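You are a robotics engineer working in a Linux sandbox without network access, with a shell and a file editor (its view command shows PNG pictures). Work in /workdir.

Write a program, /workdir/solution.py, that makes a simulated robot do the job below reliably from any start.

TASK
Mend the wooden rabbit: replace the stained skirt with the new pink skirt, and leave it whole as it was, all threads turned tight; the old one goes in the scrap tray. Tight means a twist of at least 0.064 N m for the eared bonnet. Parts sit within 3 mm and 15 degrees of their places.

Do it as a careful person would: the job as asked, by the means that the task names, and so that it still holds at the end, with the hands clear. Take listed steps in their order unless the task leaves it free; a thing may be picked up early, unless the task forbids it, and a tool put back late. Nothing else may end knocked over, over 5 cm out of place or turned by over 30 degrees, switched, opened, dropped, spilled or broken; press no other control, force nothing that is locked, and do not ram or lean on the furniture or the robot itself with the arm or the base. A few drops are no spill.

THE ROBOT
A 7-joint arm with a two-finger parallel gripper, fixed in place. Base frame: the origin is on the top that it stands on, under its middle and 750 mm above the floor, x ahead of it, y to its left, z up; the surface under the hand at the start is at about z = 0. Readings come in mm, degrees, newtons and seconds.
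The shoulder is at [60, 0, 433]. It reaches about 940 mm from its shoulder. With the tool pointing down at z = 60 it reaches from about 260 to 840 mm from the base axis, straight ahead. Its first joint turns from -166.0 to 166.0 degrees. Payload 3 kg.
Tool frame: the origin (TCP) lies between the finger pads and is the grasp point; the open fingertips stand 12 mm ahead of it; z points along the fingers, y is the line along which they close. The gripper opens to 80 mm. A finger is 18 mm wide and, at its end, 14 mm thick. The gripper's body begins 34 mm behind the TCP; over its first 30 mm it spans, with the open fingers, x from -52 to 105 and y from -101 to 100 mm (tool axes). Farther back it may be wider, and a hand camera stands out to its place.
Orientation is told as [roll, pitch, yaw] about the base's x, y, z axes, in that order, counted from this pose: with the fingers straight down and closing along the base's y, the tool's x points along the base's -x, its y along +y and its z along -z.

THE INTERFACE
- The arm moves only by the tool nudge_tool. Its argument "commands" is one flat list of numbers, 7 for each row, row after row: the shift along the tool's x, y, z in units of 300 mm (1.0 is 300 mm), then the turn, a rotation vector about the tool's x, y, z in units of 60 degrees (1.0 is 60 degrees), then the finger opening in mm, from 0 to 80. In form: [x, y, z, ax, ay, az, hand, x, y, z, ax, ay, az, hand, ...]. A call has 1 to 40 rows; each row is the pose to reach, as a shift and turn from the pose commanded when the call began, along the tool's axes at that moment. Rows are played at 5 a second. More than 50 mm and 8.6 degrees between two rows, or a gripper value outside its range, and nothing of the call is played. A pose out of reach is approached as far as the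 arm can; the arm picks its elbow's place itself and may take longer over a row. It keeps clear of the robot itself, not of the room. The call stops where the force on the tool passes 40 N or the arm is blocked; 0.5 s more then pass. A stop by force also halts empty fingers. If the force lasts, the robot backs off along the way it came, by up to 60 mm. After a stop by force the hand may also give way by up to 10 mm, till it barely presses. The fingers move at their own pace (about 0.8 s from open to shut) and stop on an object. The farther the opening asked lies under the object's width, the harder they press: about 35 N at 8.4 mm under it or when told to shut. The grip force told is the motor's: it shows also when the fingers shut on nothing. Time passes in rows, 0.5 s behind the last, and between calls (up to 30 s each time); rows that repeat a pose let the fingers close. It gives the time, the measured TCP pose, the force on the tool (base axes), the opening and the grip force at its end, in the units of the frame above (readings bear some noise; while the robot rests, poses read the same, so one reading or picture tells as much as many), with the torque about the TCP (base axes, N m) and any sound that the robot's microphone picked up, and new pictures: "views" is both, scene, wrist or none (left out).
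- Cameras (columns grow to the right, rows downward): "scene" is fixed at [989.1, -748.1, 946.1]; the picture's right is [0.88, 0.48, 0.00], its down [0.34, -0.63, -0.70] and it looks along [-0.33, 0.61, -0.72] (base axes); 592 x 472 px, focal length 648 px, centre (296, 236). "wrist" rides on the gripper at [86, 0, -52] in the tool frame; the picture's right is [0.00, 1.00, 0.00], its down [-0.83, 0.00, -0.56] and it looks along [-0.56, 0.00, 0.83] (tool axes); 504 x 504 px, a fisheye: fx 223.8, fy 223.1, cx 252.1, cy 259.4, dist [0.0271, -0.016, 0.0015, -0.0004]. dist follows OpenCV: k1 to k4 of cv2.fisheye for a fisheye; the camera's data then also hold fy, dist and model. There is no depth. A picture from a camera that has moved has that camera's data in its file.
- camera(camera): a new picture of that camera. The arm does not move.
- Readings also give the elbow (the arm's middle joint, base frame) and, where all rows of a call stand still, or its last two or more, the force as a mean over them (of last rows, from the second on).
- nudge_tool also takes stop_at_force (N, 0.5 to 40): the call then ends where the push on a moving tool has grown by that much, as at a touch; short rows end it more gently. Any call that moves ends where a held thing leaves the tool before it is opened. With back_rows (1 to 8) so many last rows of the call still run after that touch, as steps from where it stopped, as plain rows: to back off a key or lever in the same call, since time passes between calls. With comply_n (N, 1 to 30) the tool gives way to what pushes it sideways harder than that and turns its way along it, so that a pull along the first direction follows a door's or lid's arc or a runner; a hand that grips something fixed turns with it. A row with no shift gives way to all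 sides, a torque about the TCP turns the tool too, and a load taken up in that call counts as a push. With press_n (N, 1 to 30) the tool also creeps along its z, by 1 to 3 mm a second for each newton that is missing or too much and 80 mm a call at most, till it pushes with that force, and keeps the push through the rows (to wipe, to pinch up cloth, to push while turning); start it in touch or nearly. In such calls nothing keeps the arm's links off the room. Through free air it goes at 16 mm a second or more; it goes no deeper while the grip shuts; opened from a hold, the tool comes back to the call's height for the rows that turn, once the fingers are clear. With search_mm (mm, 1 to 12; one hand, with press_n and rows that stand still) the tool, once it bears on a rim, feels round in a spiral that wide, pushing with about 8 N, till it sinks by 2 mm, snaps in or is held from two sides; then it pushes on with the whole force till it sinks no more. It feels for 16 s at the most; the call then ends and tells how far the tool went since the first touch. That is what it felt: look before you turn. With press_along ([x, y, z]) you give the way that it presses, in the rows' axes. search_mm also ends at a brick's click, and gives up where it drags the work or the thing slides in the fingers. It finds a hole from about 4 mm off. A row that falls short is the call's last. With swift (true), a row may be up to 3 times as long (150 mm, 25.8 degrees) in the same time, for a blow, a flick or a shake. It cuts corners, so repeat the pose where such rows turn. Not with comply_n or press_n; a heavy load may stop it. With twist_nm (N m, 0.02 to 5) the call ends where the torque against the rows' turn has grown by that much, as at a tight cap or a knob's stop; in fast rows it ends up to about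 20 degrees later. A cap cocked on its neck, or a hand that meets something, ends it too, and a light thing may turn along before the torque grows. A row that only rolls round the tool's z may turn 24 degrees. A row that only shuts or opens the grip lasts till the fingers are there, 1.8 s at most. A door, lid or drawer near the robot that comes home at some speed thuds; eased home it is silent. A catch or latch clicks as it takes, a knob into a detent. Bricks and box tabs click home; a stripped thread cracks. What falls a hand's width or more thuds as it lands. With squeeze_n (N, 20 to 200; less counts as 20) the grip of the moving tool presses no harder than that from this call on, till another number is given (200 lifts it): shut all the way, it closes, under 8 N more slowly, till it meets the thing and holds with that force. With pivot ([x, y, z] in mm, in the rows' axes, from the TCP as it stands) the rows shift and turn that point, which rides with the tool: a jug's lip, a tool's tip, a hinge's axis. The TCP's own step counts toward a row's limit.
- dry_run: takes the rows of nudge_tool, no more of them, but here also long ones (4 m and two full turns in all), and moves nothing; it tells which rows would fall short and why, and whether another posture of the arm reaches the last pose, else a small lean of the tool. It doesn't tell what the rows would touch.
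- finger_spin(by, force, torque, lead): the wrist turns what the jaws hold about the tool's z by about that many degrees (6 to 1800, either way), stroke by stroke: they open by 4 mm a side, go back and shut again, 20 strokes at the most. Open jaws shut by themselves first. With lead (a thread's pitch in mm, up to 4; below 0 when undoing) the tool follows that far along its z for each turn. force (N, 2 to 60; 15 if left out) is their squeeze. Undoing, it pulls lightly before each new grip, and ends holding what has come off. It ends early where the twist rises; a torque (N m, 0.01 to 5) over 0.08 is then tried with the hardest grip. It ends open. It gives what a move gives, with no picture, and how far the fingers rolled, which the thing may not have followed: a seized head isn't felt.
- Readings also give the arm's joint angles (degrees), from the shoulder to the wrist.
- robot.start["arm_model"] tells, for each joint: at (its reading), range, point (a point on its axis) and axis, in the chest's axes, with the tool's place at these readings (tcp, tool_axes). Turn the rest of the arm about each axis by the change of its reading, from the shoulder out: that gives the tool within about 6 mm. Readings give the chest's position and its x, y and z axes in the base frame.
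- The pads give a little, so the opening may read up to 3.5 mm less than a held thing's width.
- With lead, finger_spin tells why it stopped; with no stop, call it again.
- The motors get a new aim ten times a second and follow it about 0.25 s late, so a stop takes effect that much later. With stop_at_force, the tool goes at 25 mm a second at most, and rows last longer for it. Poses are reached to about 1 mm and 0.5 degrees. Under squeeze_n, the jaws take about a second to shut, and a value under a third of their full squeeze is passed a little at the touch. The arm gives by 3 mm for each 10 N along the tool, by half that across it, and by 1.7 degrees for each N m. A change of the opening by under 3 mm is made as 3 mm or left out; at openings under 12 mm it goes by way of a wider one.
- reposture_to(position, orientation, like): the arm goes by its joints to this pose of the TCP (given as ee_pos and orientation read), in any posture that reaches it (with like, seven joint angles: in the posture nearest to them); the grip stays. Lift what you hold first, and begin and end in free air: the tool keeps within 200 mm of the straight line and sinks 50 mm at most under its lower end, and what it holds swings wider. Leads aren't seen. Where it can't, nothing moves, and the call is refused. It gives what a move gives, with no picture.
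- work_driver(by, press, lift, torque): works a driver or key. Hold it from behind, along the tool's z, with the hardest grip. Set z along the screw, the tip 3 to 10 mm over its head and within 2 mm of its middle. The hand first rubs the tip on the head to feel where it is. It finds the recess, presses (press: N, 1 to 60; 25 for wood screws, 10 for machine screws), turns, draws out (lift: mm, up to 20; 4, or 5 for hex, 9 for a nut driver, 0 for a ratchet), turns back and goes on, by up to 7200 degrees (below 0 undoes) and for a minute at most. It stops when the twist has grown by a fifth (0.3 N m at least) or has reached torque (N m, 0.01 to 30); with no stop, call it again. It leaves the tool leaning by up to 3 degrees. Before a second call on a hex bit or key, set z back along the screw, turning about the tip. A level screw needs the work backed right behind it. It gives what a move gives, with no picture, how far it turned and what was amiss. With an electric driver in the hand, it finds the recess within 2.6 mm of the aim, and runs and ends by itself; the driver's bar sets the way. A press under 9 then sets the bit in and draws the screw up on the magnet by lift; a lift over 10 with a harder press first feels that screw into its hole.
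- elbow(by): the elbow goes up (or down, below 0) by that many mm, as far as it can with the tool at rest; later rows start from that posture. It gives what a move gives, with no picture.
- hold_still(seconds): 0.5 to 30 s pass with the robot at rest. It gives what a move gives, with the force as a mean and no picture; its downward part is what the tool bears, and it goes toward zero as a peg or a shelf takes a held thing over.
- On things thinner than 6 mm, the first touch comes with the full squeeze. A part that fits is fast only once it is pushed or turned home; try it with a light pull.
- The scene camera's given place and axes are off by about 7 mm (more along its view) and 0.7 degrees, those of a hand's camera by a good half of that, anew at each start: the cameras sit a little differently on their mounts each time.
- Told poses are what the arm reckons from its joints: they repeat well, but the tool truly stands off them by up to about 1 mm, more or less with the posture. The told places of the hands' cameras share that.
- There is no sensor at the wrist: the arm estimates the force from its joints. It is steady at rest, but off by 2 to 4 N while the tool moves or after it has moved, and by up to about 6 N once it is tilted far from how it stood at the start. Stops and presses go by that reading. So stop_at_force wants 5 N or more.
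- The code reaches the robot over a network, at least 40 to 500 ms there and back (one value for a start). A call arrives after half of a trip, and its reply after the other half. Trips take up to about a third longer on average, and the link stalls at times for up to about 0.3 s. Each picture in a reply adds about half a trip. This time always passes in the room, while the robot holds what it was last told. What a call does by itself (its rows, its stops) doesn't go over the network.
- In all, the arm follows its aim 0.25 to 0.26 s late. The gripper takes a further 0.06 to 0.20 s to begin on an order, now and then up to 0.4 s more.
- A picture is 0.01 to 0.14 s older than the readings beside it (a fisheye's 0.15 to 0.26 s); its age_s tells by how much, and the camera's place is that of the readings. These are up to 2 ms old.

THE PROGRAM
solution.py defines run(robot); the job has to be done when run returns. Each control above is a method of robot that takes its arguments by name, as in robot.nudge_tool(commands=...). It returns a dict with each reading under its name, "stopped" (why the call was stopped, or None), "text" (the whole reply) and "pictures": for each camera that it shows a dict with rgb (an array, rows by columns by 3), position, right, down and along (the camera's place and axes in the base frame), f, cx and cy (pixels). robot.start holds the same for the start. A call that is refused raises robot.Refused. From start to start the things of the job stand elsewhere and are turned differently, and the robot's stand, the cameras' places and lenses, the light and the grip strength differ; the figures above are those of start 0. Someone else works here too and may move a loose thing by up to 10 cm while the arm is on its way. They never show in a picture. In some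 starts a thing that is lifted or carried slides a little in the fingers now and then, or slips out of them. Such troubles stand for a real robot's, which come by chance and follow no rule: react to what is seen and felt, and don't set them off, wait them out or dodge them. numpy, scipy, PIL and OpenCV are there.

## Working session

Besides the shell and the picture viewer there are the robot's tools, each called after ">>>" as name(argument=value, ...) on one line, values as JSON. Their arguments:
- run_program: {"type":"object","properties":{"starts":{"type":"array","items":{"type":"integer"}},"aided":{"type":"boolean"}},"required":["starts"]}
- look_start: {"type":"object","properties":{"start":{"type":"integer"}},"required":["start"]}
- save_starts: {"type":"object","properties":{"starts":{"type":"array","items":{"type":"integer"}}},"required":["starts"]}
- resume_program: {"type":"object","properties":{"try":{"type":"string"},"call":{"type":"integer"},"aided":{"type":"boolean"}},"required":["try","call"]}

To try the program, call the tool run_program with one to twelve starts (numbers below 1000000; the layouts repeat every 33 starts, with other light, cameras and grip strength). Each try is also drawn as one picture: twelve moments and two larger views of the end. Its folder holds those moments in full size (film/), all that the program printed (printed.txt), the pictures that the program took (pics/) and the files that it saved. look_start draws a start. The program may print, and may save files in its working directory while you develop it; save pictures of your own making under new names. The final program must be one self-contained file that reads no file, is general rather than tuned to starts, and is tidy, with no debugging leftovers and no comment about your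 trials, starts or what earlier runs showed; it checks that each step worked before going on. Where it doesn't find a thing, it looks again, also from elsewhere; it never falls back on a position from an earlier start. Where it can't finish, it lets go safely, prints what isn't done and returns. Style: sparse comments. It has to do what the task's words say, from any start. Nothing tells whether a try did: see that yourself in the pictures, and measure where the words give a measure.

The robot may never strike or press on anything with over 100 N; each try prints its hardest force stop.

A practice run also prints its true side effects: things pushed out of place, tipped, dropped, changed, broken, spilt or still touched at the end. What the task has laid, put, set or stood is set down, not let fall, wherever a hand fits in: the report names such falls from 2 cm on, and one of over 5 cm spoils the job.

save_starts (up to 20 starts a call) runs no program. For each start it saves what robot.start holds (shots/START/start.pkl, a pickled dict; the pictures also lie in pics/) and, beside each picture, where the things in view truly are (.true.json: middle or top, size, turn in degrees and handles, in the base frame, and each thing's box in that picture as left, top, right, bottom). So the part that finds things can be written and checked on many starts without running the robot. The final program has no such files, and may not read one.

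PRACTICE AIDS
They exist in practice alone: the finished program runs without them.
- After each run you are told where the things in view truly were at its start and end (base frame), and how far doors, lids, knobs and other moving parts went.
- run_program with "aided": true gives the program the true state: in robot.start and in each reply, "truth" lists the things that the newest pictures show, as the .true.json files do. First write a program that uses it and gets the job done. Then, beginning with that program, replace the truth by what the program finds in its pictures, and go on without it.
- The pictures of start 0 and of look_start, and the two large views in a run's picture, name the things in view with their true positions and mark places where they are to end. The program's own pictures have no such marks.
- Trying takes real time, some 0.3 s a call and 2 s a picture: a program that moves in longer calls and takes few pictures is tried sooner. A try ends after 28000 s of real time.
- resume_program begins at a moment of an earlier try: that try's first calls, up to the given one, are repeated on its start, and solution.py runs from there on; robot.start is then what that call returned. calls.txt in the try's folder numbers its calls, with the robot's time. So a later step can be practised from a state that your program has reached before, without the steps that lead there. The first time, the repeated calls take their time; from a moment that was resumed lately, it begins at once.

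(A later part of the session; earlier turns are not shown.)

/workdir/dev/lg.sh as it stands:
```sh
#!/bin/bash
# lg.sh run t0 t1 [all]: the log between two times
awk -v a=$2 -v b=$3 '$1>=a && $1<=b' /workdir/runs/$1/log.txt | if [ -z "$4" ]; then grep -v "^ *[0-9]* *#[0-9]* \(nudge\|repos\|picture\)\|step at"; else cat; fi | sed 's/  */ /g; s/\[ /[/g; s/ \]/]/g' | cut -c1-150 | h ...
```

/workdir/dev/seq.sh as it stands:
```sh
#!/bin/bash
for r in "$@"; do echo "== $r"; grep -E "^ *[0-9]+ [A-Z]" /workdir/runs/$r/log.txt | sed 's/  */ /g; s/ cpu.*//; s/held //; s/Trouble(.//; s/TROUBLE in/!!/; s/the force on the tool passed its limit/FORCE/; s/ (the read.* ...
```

>>> run_program(starts=[1,3,5,6,7,9,10,14,15,16,17,19], aided=true)

```text
start 1: the program ran to its end; ended at 1076 s after 600 calls; force stops 0; side effects: none; picture: runs/036_start1/film.png
truly, at the start (base frame, mm): rabbit stand middle [719.0, -58.0, 86.0], turned 89.0 degrees; pink skirt middle [619.0, -234.0, 25.0], turned 96.0 degrees; blue bodice middle [722.0, -58.0, 91.0], turned 89.0 degrees; ruff collar middle [719.0, -58.0, 115.0], turned 89.0 degrees; wooden rabbit head middle [722.0, -58.0, 140.0], turned 89.0 degrees; eared bonnet middle [719.0, -58.0, 194.0], turned 89.0 degrees; stained skirt middle [719.0, -58.0, 47.0], turned 89.0 degrees; scrap tray top [660.0, 125.0, 4.0], turned 90.0 degrees; ball of yarn middle [379.0, 67.0, 104.0], turned -70.0 degrees; ball of yarn middle [427.0, 153.0, 55.0], turned 99.0 degrees; ball of yarn middle [320.0, 137.0, 48.0], turned -94.0 degrees; wicker basket middle [390.0, 70.0, 43.0], turned -82.0 degrees; ball of yarn middle [448.0, 1.0, 49.0], turned -83.0 degrees; ball of yarn middle [337.0, -14.0, 53.0], turned 110.0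 degrees; scrap tray middle [660.0, 125.0, 11.0], turned 90.0 degrees; doll ear middle [269.0, -163.0, 224.0], turned to 0.1 degrees (shut -60.0, open 60.0)
truly, at the end (base frame, mm): rabbit stand middle [716.0, -56.0, 86.0], turned 75.0 degrees; pink skirt middle [717.0, -56.0, 47.0], turned -136.0 degrees; blue bodice middle [720.0, -57.0, 91.0], turned 74.0 degrees; ruff collar middle [716.0, -56.0, 115.0], turned -117.0 degrees; wooden rabbit head middle [720.0, -57.0, 140.0], turned 75.0 degrees; eared bonnet middle [716.0, -56.0, 194.0], turned 74.0 degrees; stained skirt middle [655.0, 125.0, 29.0], turned 171.0 degrees; scrap tray top [660.0, 125.0, 4.0], turned 90.0 degrees; scrap tray middle [660.0, 125.0, 11.0], turned 90.0 degrees; ball of yarn middle [448.0, 1.0, 49.0], turned -83.0 degrees; ball of yarn middle [427.0, 153.0, 55.0], turned 99.0 degrees; ball of yarn middle [379.0, 67.0, 104.0], turned -70.0 degrees; wicker basket middle [390.0, 70.0, 43.0], turned -82.0 degrees
truly, parts that move: doll ear turns from -60 (shut) to 60 (open) degrees: 0.1 at the start, 0.1 to 0.1 on the way, 0.1 at the end; far doll arm turns from -40 (shut) to 170 (open) degrees: 0 at the start, 0 to 0 on the way, 0 at the end; doll ear turns from -60 (shut) to 60 (open) degrees: 0.1 at the start, 0.1 to 0.1 on the way, 0.1 at the end; doll ear turns from -60 (shut) to 60 (open) degrees: 0.1 at the start, 0.1 to 0.1 on the way, 0.1 at the end
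Setback: the part slipped in the fingers.
Setback: the part slipped in the fingers.

start 3: the program ran to its end; ended at 975 s after 515 calls; force stops 0; side effects: none; picture: runs/036_start3/film.png
truly, at the start (base frame, mm): rabbit stand middle [633.0, -61.0, 86.0], turned 106.0 degrees; pink skirt middle [608.0, -181.0, 25.0], turned -51.0 degrees; blue bodice middle [637.0, -60.0, 91.0], turned 106.0 degrees; ruff collar middle [633.0, -61.0, 115.0], turned 106.0 degrees; wooden rabbit head middle [637.0, -60.0, 140.0], turned 106.0 degrees; eared bonnet middle [633.0, -61.0, 194.0], turned 106.0 degrees; stained skirt middle [633.0, -61.0, 47.0], turned 106.0 degrees; scrap tray top [660.0, 125.0, 4.0], turned 90.0 degrees; ball of yarn middle [379.0, 67.0, 104.0], turned -70.0 degrees; ball of yarn middle [427.0, 153.0, 55.0], turned 99.0 degrees; ball of yarn middle [320.0, 137.0, 48.0], turned -94.0 degrees; wicker basket middle [390.0, 70.0, 43.0], turned -82.0 degrees; ball of yarn middle [337.0, -14.0, 53.0], turned 110.0 degrees; ball of yarn middle [448.0, 1.0, 49.0], turned -83.0 degrees
truly, at the end (base frame, mm): rabbit stand middle [634.0, -60.0, 86.0], turned 99.0 degrees; pink skirt middle [635.0, -59.0, 47.0], turned -54.0 degrees; blue bodice middle [638.0, -59.0, 91.0], turned 98.0 degrees; ruff collar middle [634.0, -59.0, 115.0], turned 101.0 degrees; wooden rabbit head middle [638.0, -59.0, 140.0], turned 97.0 degrees; eared bonnet middle [634.0, -60.0, 194.0], turned 97.0 degrees; stained skirt middle [644.0, 136.0, 29.0], turned 166.0 degrees; scrap tray top [660.0, 125.0, 4.0], turned 90.0 degrees; ball of yarn middle [379.0, 67.0, 104.0], turned -70.0 degrees; ball of yarn middle [448.0, 1.0, 49.0], turned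 -83.0 degrees; ball of yarn middle [427.0, 153.0, 55.0], turned 99.0 degrees; scrap tray middle [660.0, 125.0, 11.0], turned 90.0 degrees; wicker basket middle [390.0, 70.0, 43.0], turned -82.0 degrees; ball of yarn middle [337.0, -14.0, 53.0], turned 110.0 degrees; doll ear middle [269.0, -163.0, 224.0], turned to 0.1 degrees (shut -60.0, open 60.0); ball of yarn middle [320.0, 137.0, 48.0], turned -94.0 degrees
truly, parts that move: doll ear turns from -60 (shut) to 60 (open) degrees: 0.1 at the start, 0.1 to 0.1 on the way, 0.1 at the end; doll ear turns from -60 (shut) to 60 (open) degrees: 0.1 at the start, 0.1 to 0.1 on the way, 0.1 at the end; far doll arm turns from -40 (shut) to 170 (open) degrees: 0 at the start, 0 to 0 on the way, 0 at the end; doll ear turns from -60 (shut) to 60 (open) degrees: 0.1 at the start, 0.1 to 0.1 on the way, 0.1 at the end; doll leg turns from -12 (shut) to 85 (open) degrees: -0.1 at the start, -0.1 to -0.1 on the way, -0.1 at the end

start 5: the program crashed; ended at 301 s after 156 calls; force stops 0; side effects: none; picture: runs/036_start5/film.png
truly, at the start (base frame, mm): rabbit stand middle [697.0, -44.0, 86.0], turned 92.0 degrees; pink skirt middle [585.0, -176.0, 25.0], turned -127.0 degrees; blue bodice middle [700.0, -44.0, 91.0], turned 92.0 degrees; ruff collar middle [697.0, -44.0, 115.0], turned 92.0 degrees; wooden rabbit head middle [700.0, -44.0, 140.0], turned 92.0 degrees; eared bonnet middle [697.0, -44.0, 194.0], turned 92.0 degrees; stained skirt middle [697.0, -44.0, 47.0], turned 92.0 degrees; scrap tray top [660.0, 125.0, 4.0], turned 90.0 degrees; ball of yarn middle [379.0, 67.0, 104.0], turned -70.0 degrees; ball of yarn middle [427.0, 153.0, 55.0], turned 99.0 degrees; ball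 of yarn middle [320.0, 137.0, 48.0], turned -94.0 degrees; wicker basket middle [390.0, 70.0, 43.0], turned -82.0 degrees; ball of yarn middle [448.0, 1.0, 49.0], turned -83.0 degrees; ball of yarn middle [337.0, -14.0, 53.0], turned 110.0 degrees
truly, at the end (base frame, mm): rabbit stand middle [696.0, -43.0, 86.0], turned 94.0 degrees; pink skirt middle [585.0, -176.0, 25.0], turned -127.0 degrees; blue bodice middle [700.0, -43.0, 91.0], turned 94.0 degrees; ruff collar middle [696.0, -43.0, 115.0], turned 94.0 degrees; wooden rabbit head middle [653.0, -305.0, 20.0], turned -155.0 degrees; eared bonnet middle [553.0, 226.0, 33.0], turned -150.0 degrees; stained skirt middle [696.0, -43.0, 47.0], turned 94.0 degrees; scrap tray top [660.0, 125.0, 4.0], turned 90.0 degrees; bead-head pin middle [376.0, -465.0, 39.0], turned -90.0 degrees; bead-head pin middle [363.0, -463.0, 38.0], turned -90.0 degrees; bead-head pin middle [360.0, -470.0, 48.0], turned -90.0 degrees; bead-head pin middle [364.0, -477.0, 39.0], turned -90.0 degrees; pink ribbon roll middle [351.0, -336.0, 19.0], turned -90.0 degrees; bead-head pin middle [351.0, -456.0, 50.0], turned -90.0 degrees; bead-head pin middle [357.0, -478.0, 45.0], turned -90.0 degrees; bead-head pin middle [357.0, -484.0, 54.0], turned -90.0 degrees
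truly, parts that move: doll ear turns from -60 (shut) to 60 (open) degrees: 0.1 at the start, 0.1 to 0.1 on the way, 0.1 at the end; doll ear turns from -60 (shut) to 60 (open) degrees: 0.1 at the start, 0.1 to 0.1 on the way, 0.1 at the end; doll ear turns from -60 (shut) to 60 (open) degrees: 0.1 at the start, 0.1 to 0.1 on the way, 0.1 at the end; far doll arm turns from -40 (shut) to 170 (open) degrees: 0 at the start, 0 to 0 on the way, 0 at the end; doll leg turns from -12 (shut) to 85 (open) degrees: -0.1 at the start, -0.1 to -0.1 on the way, -0.1 at the end
Setback: the part slipped in the fingers.
Traceback (most recent call last):
  File "solution.py", line 1983, in run
    try: _run(_Robot(robot))
         ~~~~^^^^^^^^^^^^^^^
  File "solution.py", line 1898, in run
    job.work()
    ~~~~~~~~^^
  File "solution.py", line 1554, in work
    if not self.step():
           ~~~~~~~~~^^
  File "solution.py", line 2009, in _step2
    return _step(self)
  File "solution.py", line 1576, in step
    self.find(self.lost[-1])
    ~~~~~~~~~^^^^^^^^^^^^^^^
  File "solution.py", line 1961, in g
    try: return f(self,*a,**k)
                ~^^^^^^^^^^^^^
  File "solution.py", line 1623, in find
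    elif self.find_part(thing) and self.wrong not in self.stack and (thing.name == "stained skirt" or self.askew(thing)):
         ~~~~~~~~~~~~~~^^^^^^^
  File "solution.py", line 1505, in find_part
    score, pose = self.lying(self.tour(at(rough.middle, 0), (NEAR,) + (CLOSE,) * 3, 60), rough)
                  ~~~~~~~~~~^^^^^^^^^^^^^^^^^^^^^^^^^^^^^^^^^^^^^^^^^^^^^^^^^^^^^^^^^^^^^^^^^^^
  File "solution.py", line 1948, in g
    try: r=f(self,*a,**k)
           ~^^^^^^^^^^^^^
  File "solution.py", line 1477, in lying
    matches += self.head_matches(views, place, others)
  File "solution.py", line 1466, in head_matches
    ball = likest(views, Thing("ball", place), [place], [np.eye(3)], others, 12, 2)[0]
                         ~~~~~^^^^^^^^^^^^^^^
  File "solution.py", line 238, in __init__
    self.colours = [self.shape[0][0]] + [self.shape[-2][0]] * ("skirt" in name)
                                         ~~~~~~~~~~^^^^
IndexError: list index out of range

start 6: the program ran to its end; ended at 2312 s after 1039 calls; force stops 0; side effects: none; picture: runs/036_start6/film.png
truly, at the start (base frame, mm): rabbit stand middle [627.0, -32.0, 86.0], turned 82.0 degrees; pink skirt middle [664.0, -219.0, 25.0], turned -88.0 degrees; blue bodice middle [631.0, -32.0, 91.0], turned 82.0 degrees; ruff collar middle [627.0, -32.0, 115.0], turned 82.0 degrees; wooden rabbit head middle [631.0, -32.0, 140.0], turned 82.0 degrees; eared bonnet middle [627.0, -32.0, 194.0], turned 82.0 degrees; stained skirt middle [627.0, -32.0, 47.0], turned 82.0 degrees; scrap tray top [660.0, 125.0, 4.0], turned 90.0 degrees; ball of yarn middle [427.0, 153.0, 55.0], turned 99.0 degrees; ball of yarn middle [379.0, 67.0, 104.0], turned -70.0 degrees; ball of yarn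 middle [320.0, 137.0, 48.0], turned -94.0 degrees; wicker basket middle [390.0, 70.0, 43.0], turned -82.0 degrees; ball of yarn middle [448.0, 1.0, 49.0], turned -83.0 degrees; ball of yarn middle [337.0, -14.0, 53.0], turned 110.0 degrees; scrap tray middle [660.0, 125.0, 11.0], turned 90.0 degrees
truly, at the end (base frame, mm): rabbit stand middle [625.0, -35.0, 86.0], turned 81.0 degrees; pink skirt middle [625.0, -36.0, 47.0], turned -49.0 degrees; blue bodice middle [625.0, -310.0, 19.0], turned 49.0 degrees; ruff collar middle [658.0, -391.0, 5.0], turned 72.0 degrees; wooden rabbit head middle [555.0, 227.0, 20.0], turned 134.0 degrees; eared bonnet middle [747.0, 75.0, 33.0], turned 150.0 degrees; stained skirt middle [641.0, 112.0, 29.0], turned -9.0 degrees; scrap tray top [660.0, 125.0, 4.0], turned 90.0 degrees; pink ribbon roll middle [351.0, -336.0, 19.0], turned -90.0 degrees; bead-head pin middle [376.0, -465.0, 39.0], turned -90.0 degrees; lace roll middle [335.0, -299.0, 18.0], turned -90.0 degrees; bead-head pin middle [363.0, -463.0, 38.0], turned -90.0 degrees; bead-head pin middle [360.0, -470.0, 48.0], turned -90.0 degrees; bead-head pin middle [351.0, -456.0, 50.0], turned -90.0 degrees; bead-head pin middle [366.0, -485.0, 48.0], turned -90.0 degrees; bead-head pin middle [364.0, -477.0, 39.0], turned -90.0 degrees
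truly, parts that move: doll ear turns from -60 (shut) to 60 (open) degrees: 0.1 at the start, 0.1 to 0.1 on the way, 0.1 at the end; doll ear turns from -60 (shut) to 60 (open) degrees: 0.1 at the start, 0.1 to 0.1 on the way, 0.1 at the end; doll ear turns from -60 (shut) to 60 (open) degrees: 0.1 at the start, 0.1 to 0.1 on the way, 0.1 at the end; far doll arm turns from -40 (shut) to 170 (open) degrees: 0 at the start, 0 to 0 on the way, 0 at the end; doll leg turns from -12 (shut) to 85 (open) degrees: -0.1 at the start, -0.1 to -0.1 on the way, -0.1 at the end
Setback: the fingers missed the bodice.
Setback: the fingers missed the bodice.
Setback: the fingers missed the bodice.
Setback: the bodice is not where it was.
Setback: the fingers missed the bodice.
Setback: the bodice is not where it was.
Setback: the fingers missed the bodice.
Setback: the part slipped in the fingers.
Setback: the fingers missed the bodice.
Setback: the bodice is not where it was.
Setback: the fingers missed the bodice.
Setback: the fingers missed the bodice.
Setback: the fingers missed the bodice.
TIME CAP

start 7: the program ran to its end; ended at 1262 s after 555 calls; force stops 0; side effects: none; picture: runs/036_start7/film.png
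truly, at the start (base frame, mm): rabbit stand middle [408.0, -72.0, 86.0], turned 8.0 degrees; pink skirt middle [395.0, 54.0, 25.0], turned -40.0 degrees; blue bodice middle [409.0, -76.0, 91.0], turned 8.0 degrees; ruff collar middle [408.0, -72.0, 115.0], turned 8.0 degrees; wooden rabbit head middle [409.0, -76.0, 140.0], turned 8.0 degrees; eared bonnet middle [408.0, -72.0, 194.0], turned 8.0 degrees; stained skirt middle [408.0, -72.0, 47.0], turned 8.0 degrees; scrap tray top [575.0, -10.0, 4.0], turned 0.0 degrees
truly, at the end (base frame, mm): rabbit stand middle [408.0, -71.0, 86.0], turned -1.0 degrees; pink skirt middle [407.0, -71.0, 47.0], turned 19.0 degrees; blue bodice middle [408.0, -75.0, 91.0], turned -2.0 degrees; ruff collar middle [409.0, -71.0, 115.0], turned -10.0 degrees; wooden rabbit head middle [407.0, -75.0, 140.0], turned -2.0 degrees; eared bonnet middle [408.0, -71.0, 194.0], turned 0.0 degrees; stained skirt middle [573.0, -5.0, 29.0], turned 144.0 degrees; scrap tray top [575.0, -10.0, 4.0], turned 0.0 degrees; scrap tray middle [575.0, -10.0, 11.0], turned 0.0 degrees; ball of yarn middle [451.0, 202.0, 49.0], turned -173.0 degrees; ball of yarn middle [517.0, 270.0, 104.0], turned -160.0 degrees; ball of yarn middle [603.0, 223.0, 55.0], turned 9.0 degrees; wicker basket middle [520.0, 260.0, 43.0], turned -172.0 degrees
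truly, parts that move: doll ear turns from -60 (shut) to 60 (open) degrees: 0.1 at the start, 0.1 to 0.1 on the way, 0.1 at the end; doll ear turns from -60 (shut) to 60 (open) degrees: 0.1 at the start, 0.1 to 0.1 on the way, 0.1 at the end; far doll arm turns from -40 (shut) to 170 (open) degrees: 0 at the start, 0 to 0 on the way, 0 at the end; doll ear turns from -60 (shut) to 60 (open) degrees: 0.1 at the start, 0.1 to 0.1 on the way, 0.1 at the end; doll leg turns from -12 (shut) to 85 (open) degrees: -0.1 at the start, -0.1 to -0.1 on the way, -0.1 at the end

start 9: the program ran to its end; ended at 1097 s after 570 calls; force stops 0; side effects: none; picture: runs/036_start9/film.png
truly, at the start (base frame, mm): rabbit stand middle [679.0, -62.0, 86.0], turned 149.0 degrees; pink skirt middle [682.0, -215.0, 25.0], turned 62.0 degrees; blue bodice middle [681.0, -59.0, 91.0], turned 149.0 degrees; ruff collar middle [679.0, -62.0, 115.0], turned 149.0 degrees; wooden rabbit head middle [681.0, -59.0, 140.0], turned 149.0 degrees; eared bonnet middle [679.0, -62.0, 194.0], turned 149.0 degrees; stained skirt middle [679.0, -62.0, 47.0], turned 149.0 degrees; scrap tray top [660.0, 125.0, 4.0], turned 90.0 degrees; ball of yarn middle [427.0, 153.0, 55.0], turned 99.0 degrees; ball of yarn middle [379.0, 67.0, 104.0], turned -70.0 degrees; ball of yarn middle [320.0, 137.0, 48.0], turned -94.0 degrees; wicker basket middle [390.0, 70.0, 43.0], turned -82.0 degrees; ball of yarn middle [448.0, 1.0, 49.0], turned -83.0 degrees; scrap tray middle [660.0, 125.0, 11.0], turned 90.0 degrees; ball of yarn middle [337.0, -14.0, 53.0], turned 110.0 degrees
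truly, at the end (base frame, mm): rabbit stand middle [679.0, -60.0, 86.0], turned 139.0 degrees; pink skirt middle [679.0, -60.0, 47.0], turned 51.0 degrees; blue bodice middle [681.0, -57.0, 91.0], turned 140.0 degrees; ruff collar middle [679.0, -60.0, 115.0], turned 159.0 degrees; wooden rabbit head middle [682.0, -57.0, 140.0], turned 139.0 degrees; eared bonnet middle [679.0, -60.0, 194.0], turned 138.0 degrees; stained skirt middle [656.0, 128.0, 29.0], turned 175.0 degrees; scrap tray top [660.0, 125.0, 4.0], turned 90.0 degrees; doll ear middle [269.0, -163.0, 224.0], turned to 0.1 degrees (shut -60.0, open 60.0); ball of yarn middle [448.0, 1.0, 49.0], turned -83.0 degrees; ball of yarn middle [379.0, 67.0, 104.0], turned -70.0 degrees; doll ear middle [195.0, -161.0, 224.0], turned to 0.1 degrees (shut -60.0, open 60.0); ball of yarn middle [337.0, -14.0, 53.0], turned 110.0 degrees; far doll arm middle [297.0, -209.0, 67.0], turned to 0.0 degrees (shut -40.0, open 170.0); wicker basket middle [390.0, 70.0, 43.0], turned -82.0 degrees; felt rabbit doll middle [230.0, -211.0, 106.0], turned -90.0 degrees
truly, parts that move: doll ear turns from -60 (shut) to 60 (open) degrees: 0.1 at the start, 0.1 to 0.1 on the way, 0.1 at the end; doll ear turns from -60 (shut) to 60 (open) degrees: 0.1 at the start, 0.1 to 0.1 on the way, 0.1 at the end; doll ear turns from -60 (shut) to 60 (open) degrees: 0.1 at the start, 0.1 to 0.1 on the way, 0.1 at the end; far doll arm turns from -40 (shut) to 170 (open) degrees: 0 at the start, 0 to 0 on the way, 0 at the end; doll leg turns from -12 (shut) to 85 (open) degrees: -0.1 at the start, -0.1 to -0.1 on the way, -0.1 at the end
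Setback: the fingers missed the collar.

start 10: the program ran to its end; ended at 1063 s after 544 calls; force stops 0; side effects: none; picture: runs/036_start10/film.png
truly, at the start (base frame, mm): rabbit stand middle [342.0, -2.0, 86.0], turned -36.0 degrees; pink skirt middle [172.0, 69.0, 25.0], turned -104.0 degrees; blue bodice middle [340.0, -5.0, 91.0], turned -36.0 degrees; ruff collar middle [342.0, -2.0, 115.0], turned -36.0 degrees; wooden rabbit head middle [340.0, -5.0, 140.0], turned -36.0 degrees; eared bonnet middle [342.0, -2.0, 194.0], turned -36.0 degrees; stained skirt middle [342.0, -2.0, 47.0], turned -36.0 degrees; scrap tray top [525.0, -10.0, 4.0], turned 0.0 degrees; scrap tray middle [525.0, -10.0, 11.0], turned 0.0 degrees; ball of yarn middle [401.0, 202.0, 49.0], turned -173.0 degrees; ball of yarn middle [467.0, 270.0, 104.0], turned -160.0 degrees; ball of yarn middle [553.0, 223.0, 55.0], turned 9.0 degrees; wicker basket middle [470.0, 260.0, 43.0], turned -172.0 degrees; ball of yarn middle [386.0, 313.0, 53.0], turned 20.0 degrees; ball of yarn middle [537.0, 330.0, 48.0], turned 176.0 degrees
truly, at the end (base frame, mm): rabbit stand middle [341.0, -1.0, 86.0], turned -48.0 degrees; pink skirt middle [341.0, -2.0, 47.0], turned -163.0 degrees; blue bodice middle [338.0, -4.0, 91.0], turned -48.0 degrees; ruff collar middle [341.0, -2.0, 115.0], turned -48.0 degrees; wooden rabbit head middle [338.0, -5.0, 140.0], turned -47.0 degrees; eared bonnet middle [341.0, -1.0, 194.0], turned -48.0 degrees; stained skirt middle [521.0, -8.0, 29.0], turned 65.0 degrees; scrap tray top [525.0, -10.0, 4.0], turned 0.0 degrees; ball of yarn middle [401.0, 202.0, 49.0], turned -173.0 degrees; ball of yarn middle [467.0,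 270.0, 104.0], turned -160.0 degrees; doll ear middle [237.0, 381.0, 224.0], turned to 0.1 degrees (shut -60.0, open 60.0); scrap tray middle [525.0, -10.0, 11.0], turned 0.0 degrees
truly, parts that move: doll ear turns from -60 (shut) to 60 (open) degrees: 0.1 at the start, 0.1 to 0.1 on the way, 0.1 at the end; doll ear turns from -60 (shut) to 60 (open) degrees: 0.1 at the start, 0.1 to 0.1 on the way, 0.1 at the end; doll ear turns from -60 (shut) to 60 (open) degrees: 0.1 at the start, 0.1 to 0.1 on the way, 0.1 at the end; far doll arm turns from -40 (shut) to 170 (open) degrees: 0 at the start, 0 to 0 on the way, 0 at the end

start 14: the program crashed; ended at 283 s after 154 calls; force stops 0; side effects: none; picture: runs/036_start14/film.png
truly, at the start (base frame, mm): rabbit stand middle [701.0, -180.0, 86.0], turned 71.0 degrees; pink skirt middle [654.0, -34.0, 25.0], turned 14.0 degrees; blue bodice middle [705.0, -181.0, 91.0], turned 71.0 degrees; ruff collar middle [701.0, -180.0, 115.0], turned 71.0 degrees; wooden rabbit head middle [705.0, -181.0, 140.0], turned 71.0 degrees; eared bonnet middle [701.0, -180.0, 194.0], turned 71.0 degrees; stained skirt middle [701.0, -180.0, 47.0], turned 71.0 degrees; scrap tray top [660.0, 125.0, 4.0], turned 90.0 degrees; ball of yarn middle [379.0, 67.0, 104.0], turned -70.0 degrees; ball of yarn middle [427.0, 153.0, 55.0], turned 99.0 degrees; ball of yarn middle [320.0, 137.0, 48.0], turned -94.0 degrees; wicker basket middle [390.0, 70.0, 43.0], turned -82.0 degrees; ball of yarn middle [448.0, 1.0, 49.0], turned -83.0 degrees; ball of yarn middle [337.0, -14.0, 53.0], turned 110.0 degrees
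truly, at the end (base frame, mm): rabbit stand middle [701.0, -180.0, 86.0], turned 71.0 degrees; pink skirt middle [654.0, -34.0, 25.0], turned 14.0 degrees; blue bodice middle [705.0, -181.0, 91.0], turned 71.0 degrees; ruff collar middle [701.0, -180.0, 115.0], turned 71.0 degrees; wooden rabbit head middle [582.0, -319.0, 20.0], turned -46.0 degrees; eared bonnet middle [621.0, -497.0, 33.0], turned 45.0 degrees; stained skirt middle [701.0, -180.0, 47.0], turned 71.0 degrees; scrap tray top [660.0, 125.0, 4.0], turned 90.0 degrees; bead-head pin middle [376.0, -465.0, 39.0], turned -90.0 degrees; bead-head pin middle [363.0, -463.0, 38.0], turned -90.0 degrees; bead-head pin middle [360.0, -470.0, 48.0], turned -90.0 degrees; bead-head pin middle [364.0, -477.0, 39.0], turned -90.0 degrees; pink ribbon roll middle [351.0, -336.0, 19.0], turned -90.0 degrees; bead-head pin middle [351.0, -456.0, 50.0], turned -90.0 degrees; bead-head pin middle [357.0, -478.0, 45.0], turned -90.0 degrees; bead-head pin middle [357.0, -484.0, 54.0], turned -90.0 degrees
truly, parts that move: doll ear turns from -60 (shut) to 60 (open) degrees: 0.1 at the start, 0.1 to 0.1 on the way, 0.1 at the end; doll ear turns from -60 (shut) to 60 (open) degrees: 0.1 at the start, 0.1 to 0.1 on the way, 0.1 at the end; far doll arm turns from -40 (shut) to 170 (open) degrees: 0 at the start, 0 to 0 on the way, 0 at the end; doll ear turns from -60 (shut) to 60 (open) degrees: 0.1 at the start, 0.1 to 0.1 on the way, 0.1 at the end; doll leg turns from -12 (shut) to 85 (open) degrees: -0.1 at the start, -0.1 to -0.1 on the way, -0.1 at the end
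Setback: the part slipped in the fingers.
Traceback (most recent call last):
  File "solution.py", line 1983, in run
    try: _run(_Robot(robot))
         ~~~~^^^^^^^^^^^^^^^
  File "solution.py", line 1898, in run
    job.work()
    ~~~~~~~~^^
  File "solution.py", line 1554, in work
    if not self.step():
           ~~~~~~~~~^^
  File "solution.py", line 2009, in _step2
    return _step(self)
  File "solution.py", line 1576, in step
    self.find(self.lost[-1])
    ~~~~~~~~~^^^^^^^^^^^^^^^
  File "solution.py", line 1961, in g
    try: return f(self,*a,**k)
                ~^^^^^^^^^^^^^
  File "solution.py", line 1623, in find
    elif self.find_part(thing) and self.wrong not in self.stack and (thing.name == "stained skirt" or self.askew(thing)):
         ~~~~~~~~~~~~~~^^^^^^^
  File "solution.py", line 1505, in find_part
    score, pose = self.lying(self.tour(at(rough.middle, 0), (NEAR,) + (CLOSE,) * 3, 60), rough)
                  ~~~~~~~~~~^^^^^^^^^^^^^^^^^^^^^^^^^^^^^^^^^^^^^^^^^^^^^^^^^^^^^^^^^^^^^^^^^^^
  File "solution.py", line 1948, in g
    try: r=f(self,*a,**k)
           ~^^^^^^^^^^^^^
  File "solution.py", line 1477, in lying
    matches += self.head_matches(views, place, others)
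  File "solution.py", line 1466, in head_matches
    ball = likest(views, Thing("ball", place), [place], [np.eye(3)], others, 12, 2)[0]
                         ~~~~~^^^^^^^^^^^^^^^
  File "solution.py", line 238, in __init__
    self.colours = [self.shape[0][0]] + [self.shape[-2][0]] * ("skirt" in name)
                                         ~~~~~~~~~~^^^^
IndexError: list index out of range

start 15: the program ran to its end; ended at 900 s after 436 calls; force stops 0; side effects: none; picture: runs/036_start15/film.png
truly, at the start (base frame, mm): rabbit stand middle [269.0, 188.0, 86.0], turned 52.0 degrees; pink skirt middle [146.0, 225.0, 25.0], turned -22.0 degrees; blue bodice middle [272.0, 186.0, 91.0], turned 52.0 degrees; ruff collar middle [269.0, 188.0, 115.0], turned 52.0 degrees; wooden rabbit head middle [272.0, 185.0, 140.0], turned 52.0 degrees; eared bonnet middle [269.0, 188.0, 194.0], turned 52.0 degrees; stained skirt middle [269.0, 188.0, 47.0], turned 52.0 degrees; scrap tray top [343.0, 329.0, 4.0], turned 45.0 degrees; scrap tray middle [343.0, 329.0, 11.0], turned 45.0 degrees
truly, at the end (base frame, mm): rabbit stand middle [269.0, 188.0, 86.0], turned 53.0 degrees; pink skirt middle [146.0, 225.0, 25.0], turned -22.0 degrees; blue bodice middle [319.0, 474.0, 19.0], turned -110.0 degrees; ruff collar middle [411.0, 262.0, 5.0], turned -84.0 degrees; wooden rabbit head middle [198.0, 69.0, 20.0], turned -105.0 degrees; eared bonnet middle [472.0, 353.0, 33.0], turned 165.0 degrees; stained skirt middle [355.0, 326.0, 29.0], turned 22.0 degrees; scrap tray top [343.0, 329.0, 4.0], turned 45.0 degrees; ball of yarn middle [105.0, 392.0, 49.0], turned -128.0 degrees; ball of yarn middle [104.0, 486.0, 104.0], turned -115.0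 degrees; scrap tray middle [343.0, 329.0, 11.0], turned 45.0 degrees; ball of yarn middle [16.0, 459.0, 53.0], turned 65.0 degrees; wicker basket middle [113.0, 481.0, 43.0], turned -127.0 degrees; doll ear middle [-137.0, 402.0, 224.0], turned to 0.1 degrees (shut -60.0, open 60.0); ball of yarn middle [198.0, 513.0, 55.0], turned 54.0 degrees; far doll arm middle [-150.0, 349.0, 67.0], turned to 0.0 degrees (shut -40.0, open 170.0)
truly, parts that move: doll ear turns from -60 (shut) to 60 (open) degrees: 0.1 at the start, 0.1 to 0.1 on the way, 0.1 at the end; doll ear turns from -60 (shut) to 60 (open) degrees: 0.1 at the start, 0.1 to 0.1 on the way, 0.1 at the end; doll ear turns from -60 (shut) to 60 (open) degrees: 0.1 at the start, 0.1 to 0.1 on the way, 0.1 at the end; far doll arm turns from -40 (shut) to 170 (open) degrees: 0 at the start, 0 to 0 on the way, 0 at the end
Setback: the arm finds no clear way.
Setback: the arm finds no clear way.
Setback: the arm finds no clear way.
Setback: the arm finds no clear way.
Setback: the pink skirt is not where it was.
Setback: the pink skirt is not where it was.
Setback: the pink skirt is not where it was.
Setback: the pink skirt is not where it was.
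Setback: the pink skirt is not where it was.
Setback: the pink skirt is not where it was.
Giving up: too much went wrong.
Not done: the pink skirt is not on the rabbit; the bodice is not on the rabbit; the collar is not on the rabbit; the head is not on the rabbit; the bonnet is not on the rabbit; the bonnet is not tight.

start 16: the program ran to its end; ended at 1551 s after 837 calls; force stops 1, the hardest at 40 N; side effects: none; picture: runs/036_start16/film.png
truly, at the start (base frame, mm): rabbit stand middle [434.0, 36.0, 86.0], turned 9.0 degrees; pink skirt middle [305.0, 18.0, 25.0], turned 142.0 degrees; blue bodice middle [434.0, 32.0, 91.0], turned 9.0 degrees; ruff collar middle [434.0, 36.0, 115.0], turned 9.0 degrees; wooden rabbit head middle [434.0, 32.0, 140.0], turned 9.0 degrees; eared bonnet middle [434.0, 36.0, 194.0], turned 9.0 degrees; stained skirt middle [434.0, 36.0, 47.0], turned 9.0 degrees; scrap tray top [575.0, -10.0, 4.0], turned 0.0 degrees; scrap tray middle [575.0, -10.0, 11.0], turned 0.0 degrees; ball of yarn middle [451.0, 202.0, 49.0], turned -173.0 degrees
truly, at the end (base frame, mm): rabbit stand middle [434.0, 35.0, 86.0], turned -1.0 degrees; pink skirt middle [434.0, 35.0, 47.0], turned 142.0 degrees; blue bodice middle [433.0, 31.0, 91.0], turned -2.0 degrees; ruff collar middle [433.0, 35.0, 115.0], turned 3.0 degrees; wooden rabbit head middle [434.0, 31.0, 140.0], turned -1.0 degrees; eared bonnet middle [434.0, 35.0, 194.0], turned -1.0 degrees; stained skirt middle [581.0, -8.0, 29.0], turned -145.0 degrees; scrap tray top [575.0, -10.0, 4.0], turned 0.0 degrees; ball of yarn middle [517.0, 270.0, 104.0], turned -160.0 degrees; ball of yarn middle [451.0, 202.0, 49.0], turned -173.0 degrees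; doll ear middle [287.0, 381.0, 224.0], turned to 0.1 degrees (shut -60.0, open 60.0); scrap tray middle [575.0, -10.0, 11.0], turned 0.0 degrees; ball of yarn middle [603.0, 223.0, 55.0], turned 9.0 degrees; wicker basket middle [520.0, 260.0, 43.0], turned -172.0 degrees; ball of yarn middle [436.0, 313.0, 53.0], turned 20.0 degrees
truly, parts that move: doll ear turns from -60 (shut) to 60 (open) degrees: 0.1 at the start, 0.1 to 0.1 on the way, 0.1 at the end; doll ear turns from -60 (shut) to 60 (open) degrees: 0.1 at the start, 0.1 to 0.1 on the way, 0.1 at the end; far doll arm turns from -40 (shut) to 170 (open) degrees: 0 at the start, 0 to 0 on the way, 0 at the end; doll ear turns from -60 (shut) to 60 (open) degrees: 0.1 at the start, 0.1 to 0.1 on the way, 0.1 at the end
Setback: the stand is not where it was.
Setback: stopped in row 1: the force on the tool passed its limit at 40 N (the readings are from after the stop); the commanded pose is now the measured one.
Setback: the part slipped in the fingers.

start 17: the program ran to its end; ended at 1221 s after 612 calls; force stops 0; side effects: none; picture: runs/036_start17/film.png
truly, at the start (base frame, mm): rabbit stand middle [657.0, -56.0, 86.0], turned 29.0 degrees; pink skirt middle [570.0, -184.0, 25.0], turned 13.0 degrees; blue bodice middle [659.0, -59.0, 91.0], turned 29.0 degrees; ruff collar middle [657.0, -56.0, 115.0], turned 29.0 degrees; wooden rabbit head middle [659.0, -59.0, 140.0], turned 29.0 degrees; eared bonnet middle [657.0, -56.0, 194.0], turned 29.0 degrees; stained skirt middle [657.0, -56.0, 47.0], turned 29.0 degrees; scrap tray top [660.0, 125.0, 4.0], turned 90.0 degrees; ball of yarn middle [379.0, 67.0, 104.0], turned -70.0 degrees; doll ear middle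 [269.0, -163.0, 224.0], turned to 0.1 degrees (shut -60.0, open 60.0); ball of yarn middle [448.0, 1.0, 49.0], turned -83.0 degrees; doll ear middle [195.0, -161.0, 224.0], turned to 0.1 degrees (shut -60.0, open 60.0); ball of yarn middle [337.0, -14.0, 53.0], turned 110.0 degrees; ball of yarn middle [427.0, 153.0, 55.0], turned 99.0 degrees; wicker basket middle [390.0, 70.0, 43.0], turned -82.0 degrees; ball of yarn middle [320.0, 137.0, 48.0], turned -94.0 degrees
truly, at the end (base frame, mm): rabbit stand middle [658.0, -54.0, 86.0], turned 17.0 degrees; pink skirt middle [659.0, -54.0, 47.0], turned -10.0 degrees; blue bodice middle [660.0, -57.0, 91.0], turned 17.0 degrees; ruff collar middle [658.0, -54.0, 115.0], turned 20.0 degrees; wooden rabbit head middle [659.0, -57.0, 140.0], turned 15.0 degrees; eared bonnet middle [658.0, -54.0, 194.0], turned 14.0 degrees; stained skirt middle [656.0, 127.0, 29.0], turned 86.0 degrees; scrap tray top [660.0, 125.0, 4.0], turned 90.0 degrees; ball of yarn middle [383.0, 65.0, 95.0], turned -74.0 degrees; ball of yarn middle [456.0, 3.0, 47.0], turned -90.0 degrees; ball of yarn middle [438.0, 154.0, 53.0], turned 106.0 degrees; scrap tray middle [660.0, 125.0, 11.0], turned 90.0 degrees; wicker basket middle [390.0, 70.0, 43.0], turned -82.0 degrees; ball of yarn middle [337.0, -14.0, 53.0], turned 110.0 degrees; ball of yarn middle [320.0, 137.0, 48.0], turned -94.0 degrees; doll ear middle [269.0, -163.0, 224.0], turned to 0.1 degrees (shut -60.0, open 60.0)
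truly, parts that move: doll ear turns from -60 (shut) to 60 (open) degrees: 0.1 at the start, 0.1 to 0.1 on the way, 0.1 at the end; doll ear turns from -60 (shut) to 60 (open) degrees: 0.1 at the start, 0.1 to 0.1 on the way, 0.1 at the end; doll ear turns from -60 (shut) to 60 (open) degrees: 0.1 at the start, 0.1 to 0.1 on the way, 0.1 at the end; far doll arm turns from -40 (shut) to 170 (open) degrees: 0 at the start, 0 to 0 on the way, 0 at the end; doll leg turns from -12 (shut) to 85 (open) degrees: -0.1 at the start, -0.1 to -0.1 on the way, -0.1 at the end
Setback: something is in the hand's way.
Setback: something is in the hand's way.
Setback: something is in the hand's way.

start 19: the program ran to its end; ended at 1821 s after 1005 calls; force stops 0; side effects: none; picture: runs/036_start19/film.png
truly, at the start (base frame, mm): rabbit stand middle [672.0, -12.0, 86.0], turned 98.0 degrees; pink skirt middle [653.0, -221.0, 25.0], turned -164.0 degrees; blue bodice middle [676.0, -12.0, 91.0], turned 98.0 degrees; ruff collar middle [672.0, -12.0, 115.0], turned 98.0 degrees; wooden rabbit head middle [676.0, -12.0, 140.0], turned 98.0 degrees; eared bonnet middle [672.0, -12.0, 194.0], turned 98.0 degrees; stained skirt middle [672.0, -12.0, 47.0], turned 98.0 degrees; scrap tray top [660.0, 125.0, 4.0], turned 90.0 degrees; ball of yarn middle [379.0, 67.0, 104.0], turned -70.0 degrees; doll ear middle [269.0, -163.0, 224.0], turned to 0.1 degrees (shut -60.0, open 60.0); ball of yarn middle [448.0, 1.0, 49.0], turned -83.0 degrees; ball of yarn middle [337.0, -14.0, 53.0], turned 110.0 degrees; ball of yarn middle [427.0, 153.0, 55.0], turned 99.0 degrees; wicker basket middle [390.0, 70.0, 43.0], turned -82.0 degrees; doll ear middle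 [195.0, -161.0, 224.0], turned to 0.1 degrees (shut -60.0, open 60.0); ball of yarn middle [320.0, 137.0, 48.0], turned -94.0 degrees
truly, at the end (base frame, mm): rabbit stand middle [673.0, -12.0, 86.0], turned 89.0 degrees; pink skirt middle [673.0, -12.0, 47.0], turned -14.0 degrees; blue bodice middle [676.0, -12.0, 91.0], turned 88.0 degrees; ruff collar middle [672.0, -12.0, 115.0], turned 76.0 degrees; wooden rabbit head middle [677.0, -12.0, 140.0], turned 89.0 degrees; eared bonnet middle [673.0, -12.0, 194.0], turned 88.0 degrees; stained skirt middle [648.0, 135.0, 29.0], turned -48.0 degrees; scrap tray top [660.0, 125.0, 4.0], turned 90.0 degrees; ball of yarn middle [448.0, 1.0, 49.0], turned -83.0 degrees; doll ear middle [269.0, -163.0, 224.0], turned to 0.1 degrees (shut -60.0, open 60.0); ball of yarn middle [379.0, 67.0, 104.0], turned -70.0 degrees; scrap tray middle [660.0, 125.0, 11.0], turned 90.0 degrees; ball of yarn middle [337.0, -14.0, 53.0], turned 110.0 degrees
truly, parts that move: doll ear turns from -60 (shut) to 60 (open) degrees: 0.1 at the start, 0.1 to 0.1 on the way, 0.1 at the end; doll ear turns from -60 (shut) to 60 (open) degrees: 0.1 at the start, 0.1 to 0.1 on the way, 0.1 at the end; far doll arm turns from -40 (shut) to 170 (open) degrees: 0 at the start, 0 to 0 on the way, 0 at the end; doll ear turns from -60 (shut) to 60 (open) degrees: 0.1 at the start, 0.1 to 0.1 on the way, 0.1 at the end; doll leg turns from -12 (shut) to 85 (open) degrees: -0.1 at the start, -0.1 to -0.1 on the way, -0.1 at the end
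Setback: the pink skirt is not where it was.
Setback: the part slipped in the fingers.
Setback: the part slipped in the fingers.
Setback: the bodice is not where it was.
Setback: the fingers missed the bodice.
Setback: the part slipped in the fingers.
Setback: the part slipped in the fingers.
```

```bash
cd /workdir; sed -i 's/self.colours = \[self.shape\[0\]\[0\]\] + \[self.shape\[-2\]\[0\]\] \* ("skirt" in name)/self.colours = list(dict.fromkeys(solid[0] for solid in self.shape))[:1 + ("skirt" in name)]/' src/12_shapes.py; grep -n colours src/12_shapes.py; N=1500 dev/seq.sh 036_start6 036_start19; grep -n "missed" runs/036_start6/log.txt | head -3
```

```text
80:        self.colours = list(dict.fromkeys(solid[0] for solid in self.shape))[:1 + ("skirt" in name)]
== 036_start6
 0 SURVEY; 69 TAKE_OFF bonnet; 177 PARK bonnet; 211 INSPECT; 235 TAKE_OFF head; 270 PARK head; 310 TAKE_OFF collar; 342 PARK collar; 381 TAKE_OFF bodice; 415 PARK bodice; 471 TAKE_OFF old; 507 SCRAP old; 560 FETCH pink; 590 PUT_ON pink; 636 FETCH bodice; 657 !! fetch the fingers missed the bodice'); 668 FIND bodice; 713 FETCH bodice; 755 PARK bodice; 798 FETCH bodice; 821 !! fetch the fingers missed the bodice'); 833 FIND bodice; 872 FETCH bodice; 912 !! fetch the fingers missed the bodice'); 924 FIND bodice; 962 FETCH bodice; 1003 PARK bodice; 1039 !! park the bodice is not where it was'); 1047 FIND bodice; 1090 FETCH bodice; 1133 PARK bodice; 1162 FETCH bodice; 1185 !! fetch the fingers missed the bodice'); 1197 FIND bodice; 1238 FETCH bodice; 1280 PARK bodice; 1315 !! park the bodice is not where it was'); 1323 FIND bodice; 1366 FETCH bodice; 1406 PARK bodice; 1442 FETCH bodice; 1467 !! fetch the fingers missed the bodice'); 1479 FIND bodice; 1516 FETCH bodice; 1551 !! fetch Slip('the part slipped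 in the fin; 1561 PARK bodice; 1594 FETCH bodice; 1617 !! fetch the fingers missed the bodice'); 1628 FIND bodice; 1666 FETCH bodice; 1707 PARK bodice; 1742 !! park the bodice is not where it was'); 1750 FIND bodice; 1792 FETCH bodice; 1837 PARK bodice; 1866 FETCH bodice; 1888 !! fetch the fingers missed the bodice'); 1900 FIND bodice; 1938 FETCH bodice; 1978 PARK bodice; 2013 FETCH bodice; 2037 !! fetch the fingers missed the bodice'); 2049 FIND bodice; 2088 FETCH bodice; 2128 PA

== 036_start19
 0 SURVEY; 58 TAKE_OFF bonnet; 156 PARK bonnet; 197 INSPECT; 215 TAKE_OFF head; 246 PARK head; 286 TAKE_OFF collar; 314 PARK collar; 339 TAKE_OFF bodice; 367 PARK bodice; 417 TAKE_OFF old; 450 SCRAP old; 503 FETCH pink; 509 !! fetch the pink is not where it was'); 514 FIND pink; 544 FETCH pink; 570 PUT_ON pink; 631 FETCH bodice; 652 !! fetch Slip('the part slipped in the fing; 661 FIND bodice; 686 FETCH bodice; 725 PARK bodice; 771 FIND bodice; 807 FETCH bodice; 847 PARK bodice; 891 FIND bodice; 923 FETCH bodice; 959 PARK bodice; 986 !! park Slip('the part slipped in the finge; 997 FIND bodice; 1032 FETCH bodice; 1071 PARK bodice; 1104 !! park the bodice is not where it was'); 1110 FIND bodice; 1138 FETCH bodice; 1170 !! fetch the fingers missed the bodice'); 1181 FIND bodice; 1208 FETCH bodice; 1244 PARK bodice; 1271 FETCH bodice; 1294 PUT_ON bodice; 1353 FETCH collar; 1376 PUT_ON collar; 1381 !! put_on Slip('the part slipped in the fi; 1385 FIND collar; 1416 FETCH collar; 1441 !! fetch Slip('the part slipped in the fin; 1447 FIND collar; 1476 FETCH collar; 1500 PUT_ON collar; 1531 FETCH head; 1556 PUT_ON head; 1604 INSPECT; 1621 FETCH bonnet; 1650 PUT_ON bonnet; 1750 INSPECT; 1769 TIGHTEN; 1801 INSPECT; 1821 END;

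355:  657 TROUBLE in fetch Trouble('the fingers missed the bodice')
444:  821 TROUBLE in fetch Trouble('the fingers missed the bodice')
493:  912 TROUBLE in fetch Trouble('the fingers missed the bodice')
```

```bash
cd /workdir; N=16 dev/lg.sh 036_start6 380 418 all | grep -v "picture\|step at" | tail -9; N=24 dev/lg.sh 036_start6 455 470 all| grep -v "picture\|step at";  N=24 dev/lg.sh 036_start6 636 668 all| grep -v "picture\|step at"; N=14 dev/lg.sh 036_start6 700 800 | grep -v "went"
```

```text
 384 #168 repos 0 [653.3, -186.4, 191.1] F [1.3, 1.9, 1.7] Tz -0.31 w 65.6 [-10 31 -4 118 -93 31 -48] 
 386 #169 repos 0 [564.5, 1.9, 217.0] F [0.1, 1.3, 0.7] Tz -0.07 w 65.6 [0 13 3 142 -130 31 -26] 
 386 went way 0 of 18 cost 3.3 heading -28 dip 40 dq [-1 0 1 0 0 0 0]
 387 #170 nudge 1 [564.7, 1.6, 216.9] F [-0.2, 1.2, 0.7] Tz -0.06 w 71.6 [0 13 3 142 -130 31 -26] 
 389 locate 1.45 0s stand at [627 -31 0] err [-0.5 -0.4 0.] f -8 df -1 tilt 0/0
 390 #173 nudge 1 [564.3, 0.4, 216.9] F [-0.3, 1.5, 1.3] Tz -0.17 w 71.6 [0 13 2 141 -129 30 -26] 
 394 #174 nudge 14 f7 [626.5, -31.6, 216.7] F [0.0, 1.0, 2.7] Tz -0.42 w 71.6 [-3 20 0 130 -130 25 -30] 
 396 locate 1.54 0s stand at [626 -31 0] err [-0.7 -0.2 0.] f -8 df -1 tilt 0/0
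 397 #177 nudge 1 [626.4, -31.5, 216.6] F [0.0, 0.9, 2.4] Tz -0.39 w 71.6 [-3 20 0 130 -130 25 -30] 
 455 #200 nudge 1 [492.8, -181.0, 150.4] F [0.9, -2.2, -1.3] Tz -0.19 w 33.7 [-33 44 9 100 -1 88 8] 
 461 #201 nudge 23 f7 [492.2, -181.4, 40.0] F [0.9, -2.5, -1.0] Tz -0.1 w 33.7 [-31 58 7 92 -2 80 7] 
 464 #202 nudge 21 f5 [492.6, -181.4, 30.7] F [1.0, -1.7, 0.1] Tz -0.03 w 33.7 [-31 60 7 92 -2 80 7] stopped in row 9: FSTOP
 465 #203 nudge 1 [492.6, -181.4, 30.7] F [1.2, -1.9, -1.0] Tz -0.04 w 71.7 [-31 60 7 92 -2 80 7] 
 468 #204 nudge 10 f7 [492.5, -181.4, 79.4] F [1.9, -2.6, -0.7] Tz -0.32 w 71.7 [-31 53 8 96 -1 83 7] 
 470 #205 nudge 3 [492.4, -181.4, 149.6] F [1.0, -1.4, -1.0] Tz -0.14 w 71.7 [-32 44 8 100 0 88 7] 
 636 #287 nudge 3 [649.3, -101.4, 217.0] F [0.8, -1.1, -2.0] Tz -0.03 w 75.9 [-29 50 9 81 32 93 37] 
 636 FETCH bodice cpu 54
 638 #288 repos 0 [491.5, -180.3, 150.5] F [1.4, -0.8, -1.3] Tz -0.07 w 75.9 [-6 44 -17 101 8 87 -9] 
 638 went way 0 of 24 cost 5.7 heading 160 dip 40 dq [-1 0 1 0 -1 0 0]
 640 #289 nudge 1 [491.6, -180.2, 150.4] F [1.6, -0.9, -1.3] Tz -0.07 w 71.9 [-6 44 -17 101 8 87 -9] 
 641 locate 1.18 0s bodice at [492 -180 0] err [-0.7 -0.3 0.] f -152 df -37 tilt 0/0
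 643 #292 nudge 1 [491.7, -180.1, 150.3] F [1.6, -0.8, -1.6] Tz -0.15 w 71.9 [-6 44 -17 101 8 87 -9] 
 647 #293 nudge 14 f7 [491.4, -180.9, 82.9] F [1.1, -0.7, 0.4] Tz 0.0 w 71.9 [-8 53 -16 97 10 82 -10] 
 648 locate 1.13 0s bodice at [492 -180 0] err [-0.7 0.1 0.] f -152 df -37 tilt 0/0
 650 #296 nudge 1 [491.9, -179.9, 83.0] F [1.0, -0.7, 0.3] Tz -0.1 w 71.9 [-8 53 -16 97 10 82 -9] 
 653 #297 nudge 11 f7 [491.7, -180.0, 30.5] F [1.1, -0.3, -0.2] Tz 0.18 w 71.9 [-9 60 -14 93 10 80 -9] 
 654 #298 nudge 3 f5 [491.7, -180.3, 27.6] F [0.9, -0.5, -0.3] Tz 0.04 w 71.9 [-9 60 -14 92 10 79 -9] 
 657 #299 nudge 1 [492.2, -180.2, 28.6] F [0.5, -0.3, 3.2] Tz 0.1 w 35.8 [-9 60 -14 92 10 80 -9] 
 657 TROUBLE in fetch Trouble('the fingers missed the bodice')
 657 RECOVER cpu 54
 660 #301 nudge 1 [491.5, -180.2, 27.5] F [0.9, -0.7, 0.0] Tz 0.0 w 65.7 [-9 60 -14 92 11 79 -10] 
 668 #302 nudge 38 f9 [491.7, -180.6, 216.7] F [0.4, -0.5, -0.6] Tz -0.12 w 65.7 [-5 37 -19 102 7 93 -9] 
 668 FIND bodice cpu 54
 713 lying 1.42 17s bodice at [495 -178 0] err [-0.3 0.5 0.] f -148 df -0 tilt 0/0
 713 FETCH bodice cpu 76
 735 locate 1.48 0s bodice at [495 -178 0] err [-0.1 0.5 -0.] f -148 df 0 tilt 0/0
 742 locate 1.42 0s bodice at [495 -179 0] err [-0.3 0.2 -0.] f -148 df 0 tilt 0/0
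 755 PARK held bodice cpu 76
 756 check_grip 0.00 2s bodice at [495 -179 122] err [-0.9 3.5 4.2] f -160 df 12 tilt 0/11
 774 check_grip 0.00 2s bodice at [627 -301 123] err [-4.4 -1. 4.9] f -68 df 13 tilt 1/12
 798 locate 1.24 0s bodice at [634 -297 0] err [0. -0. 0.] f -70 df 10 tilt 0/0
 798 FETCH bodice cpu 84
```

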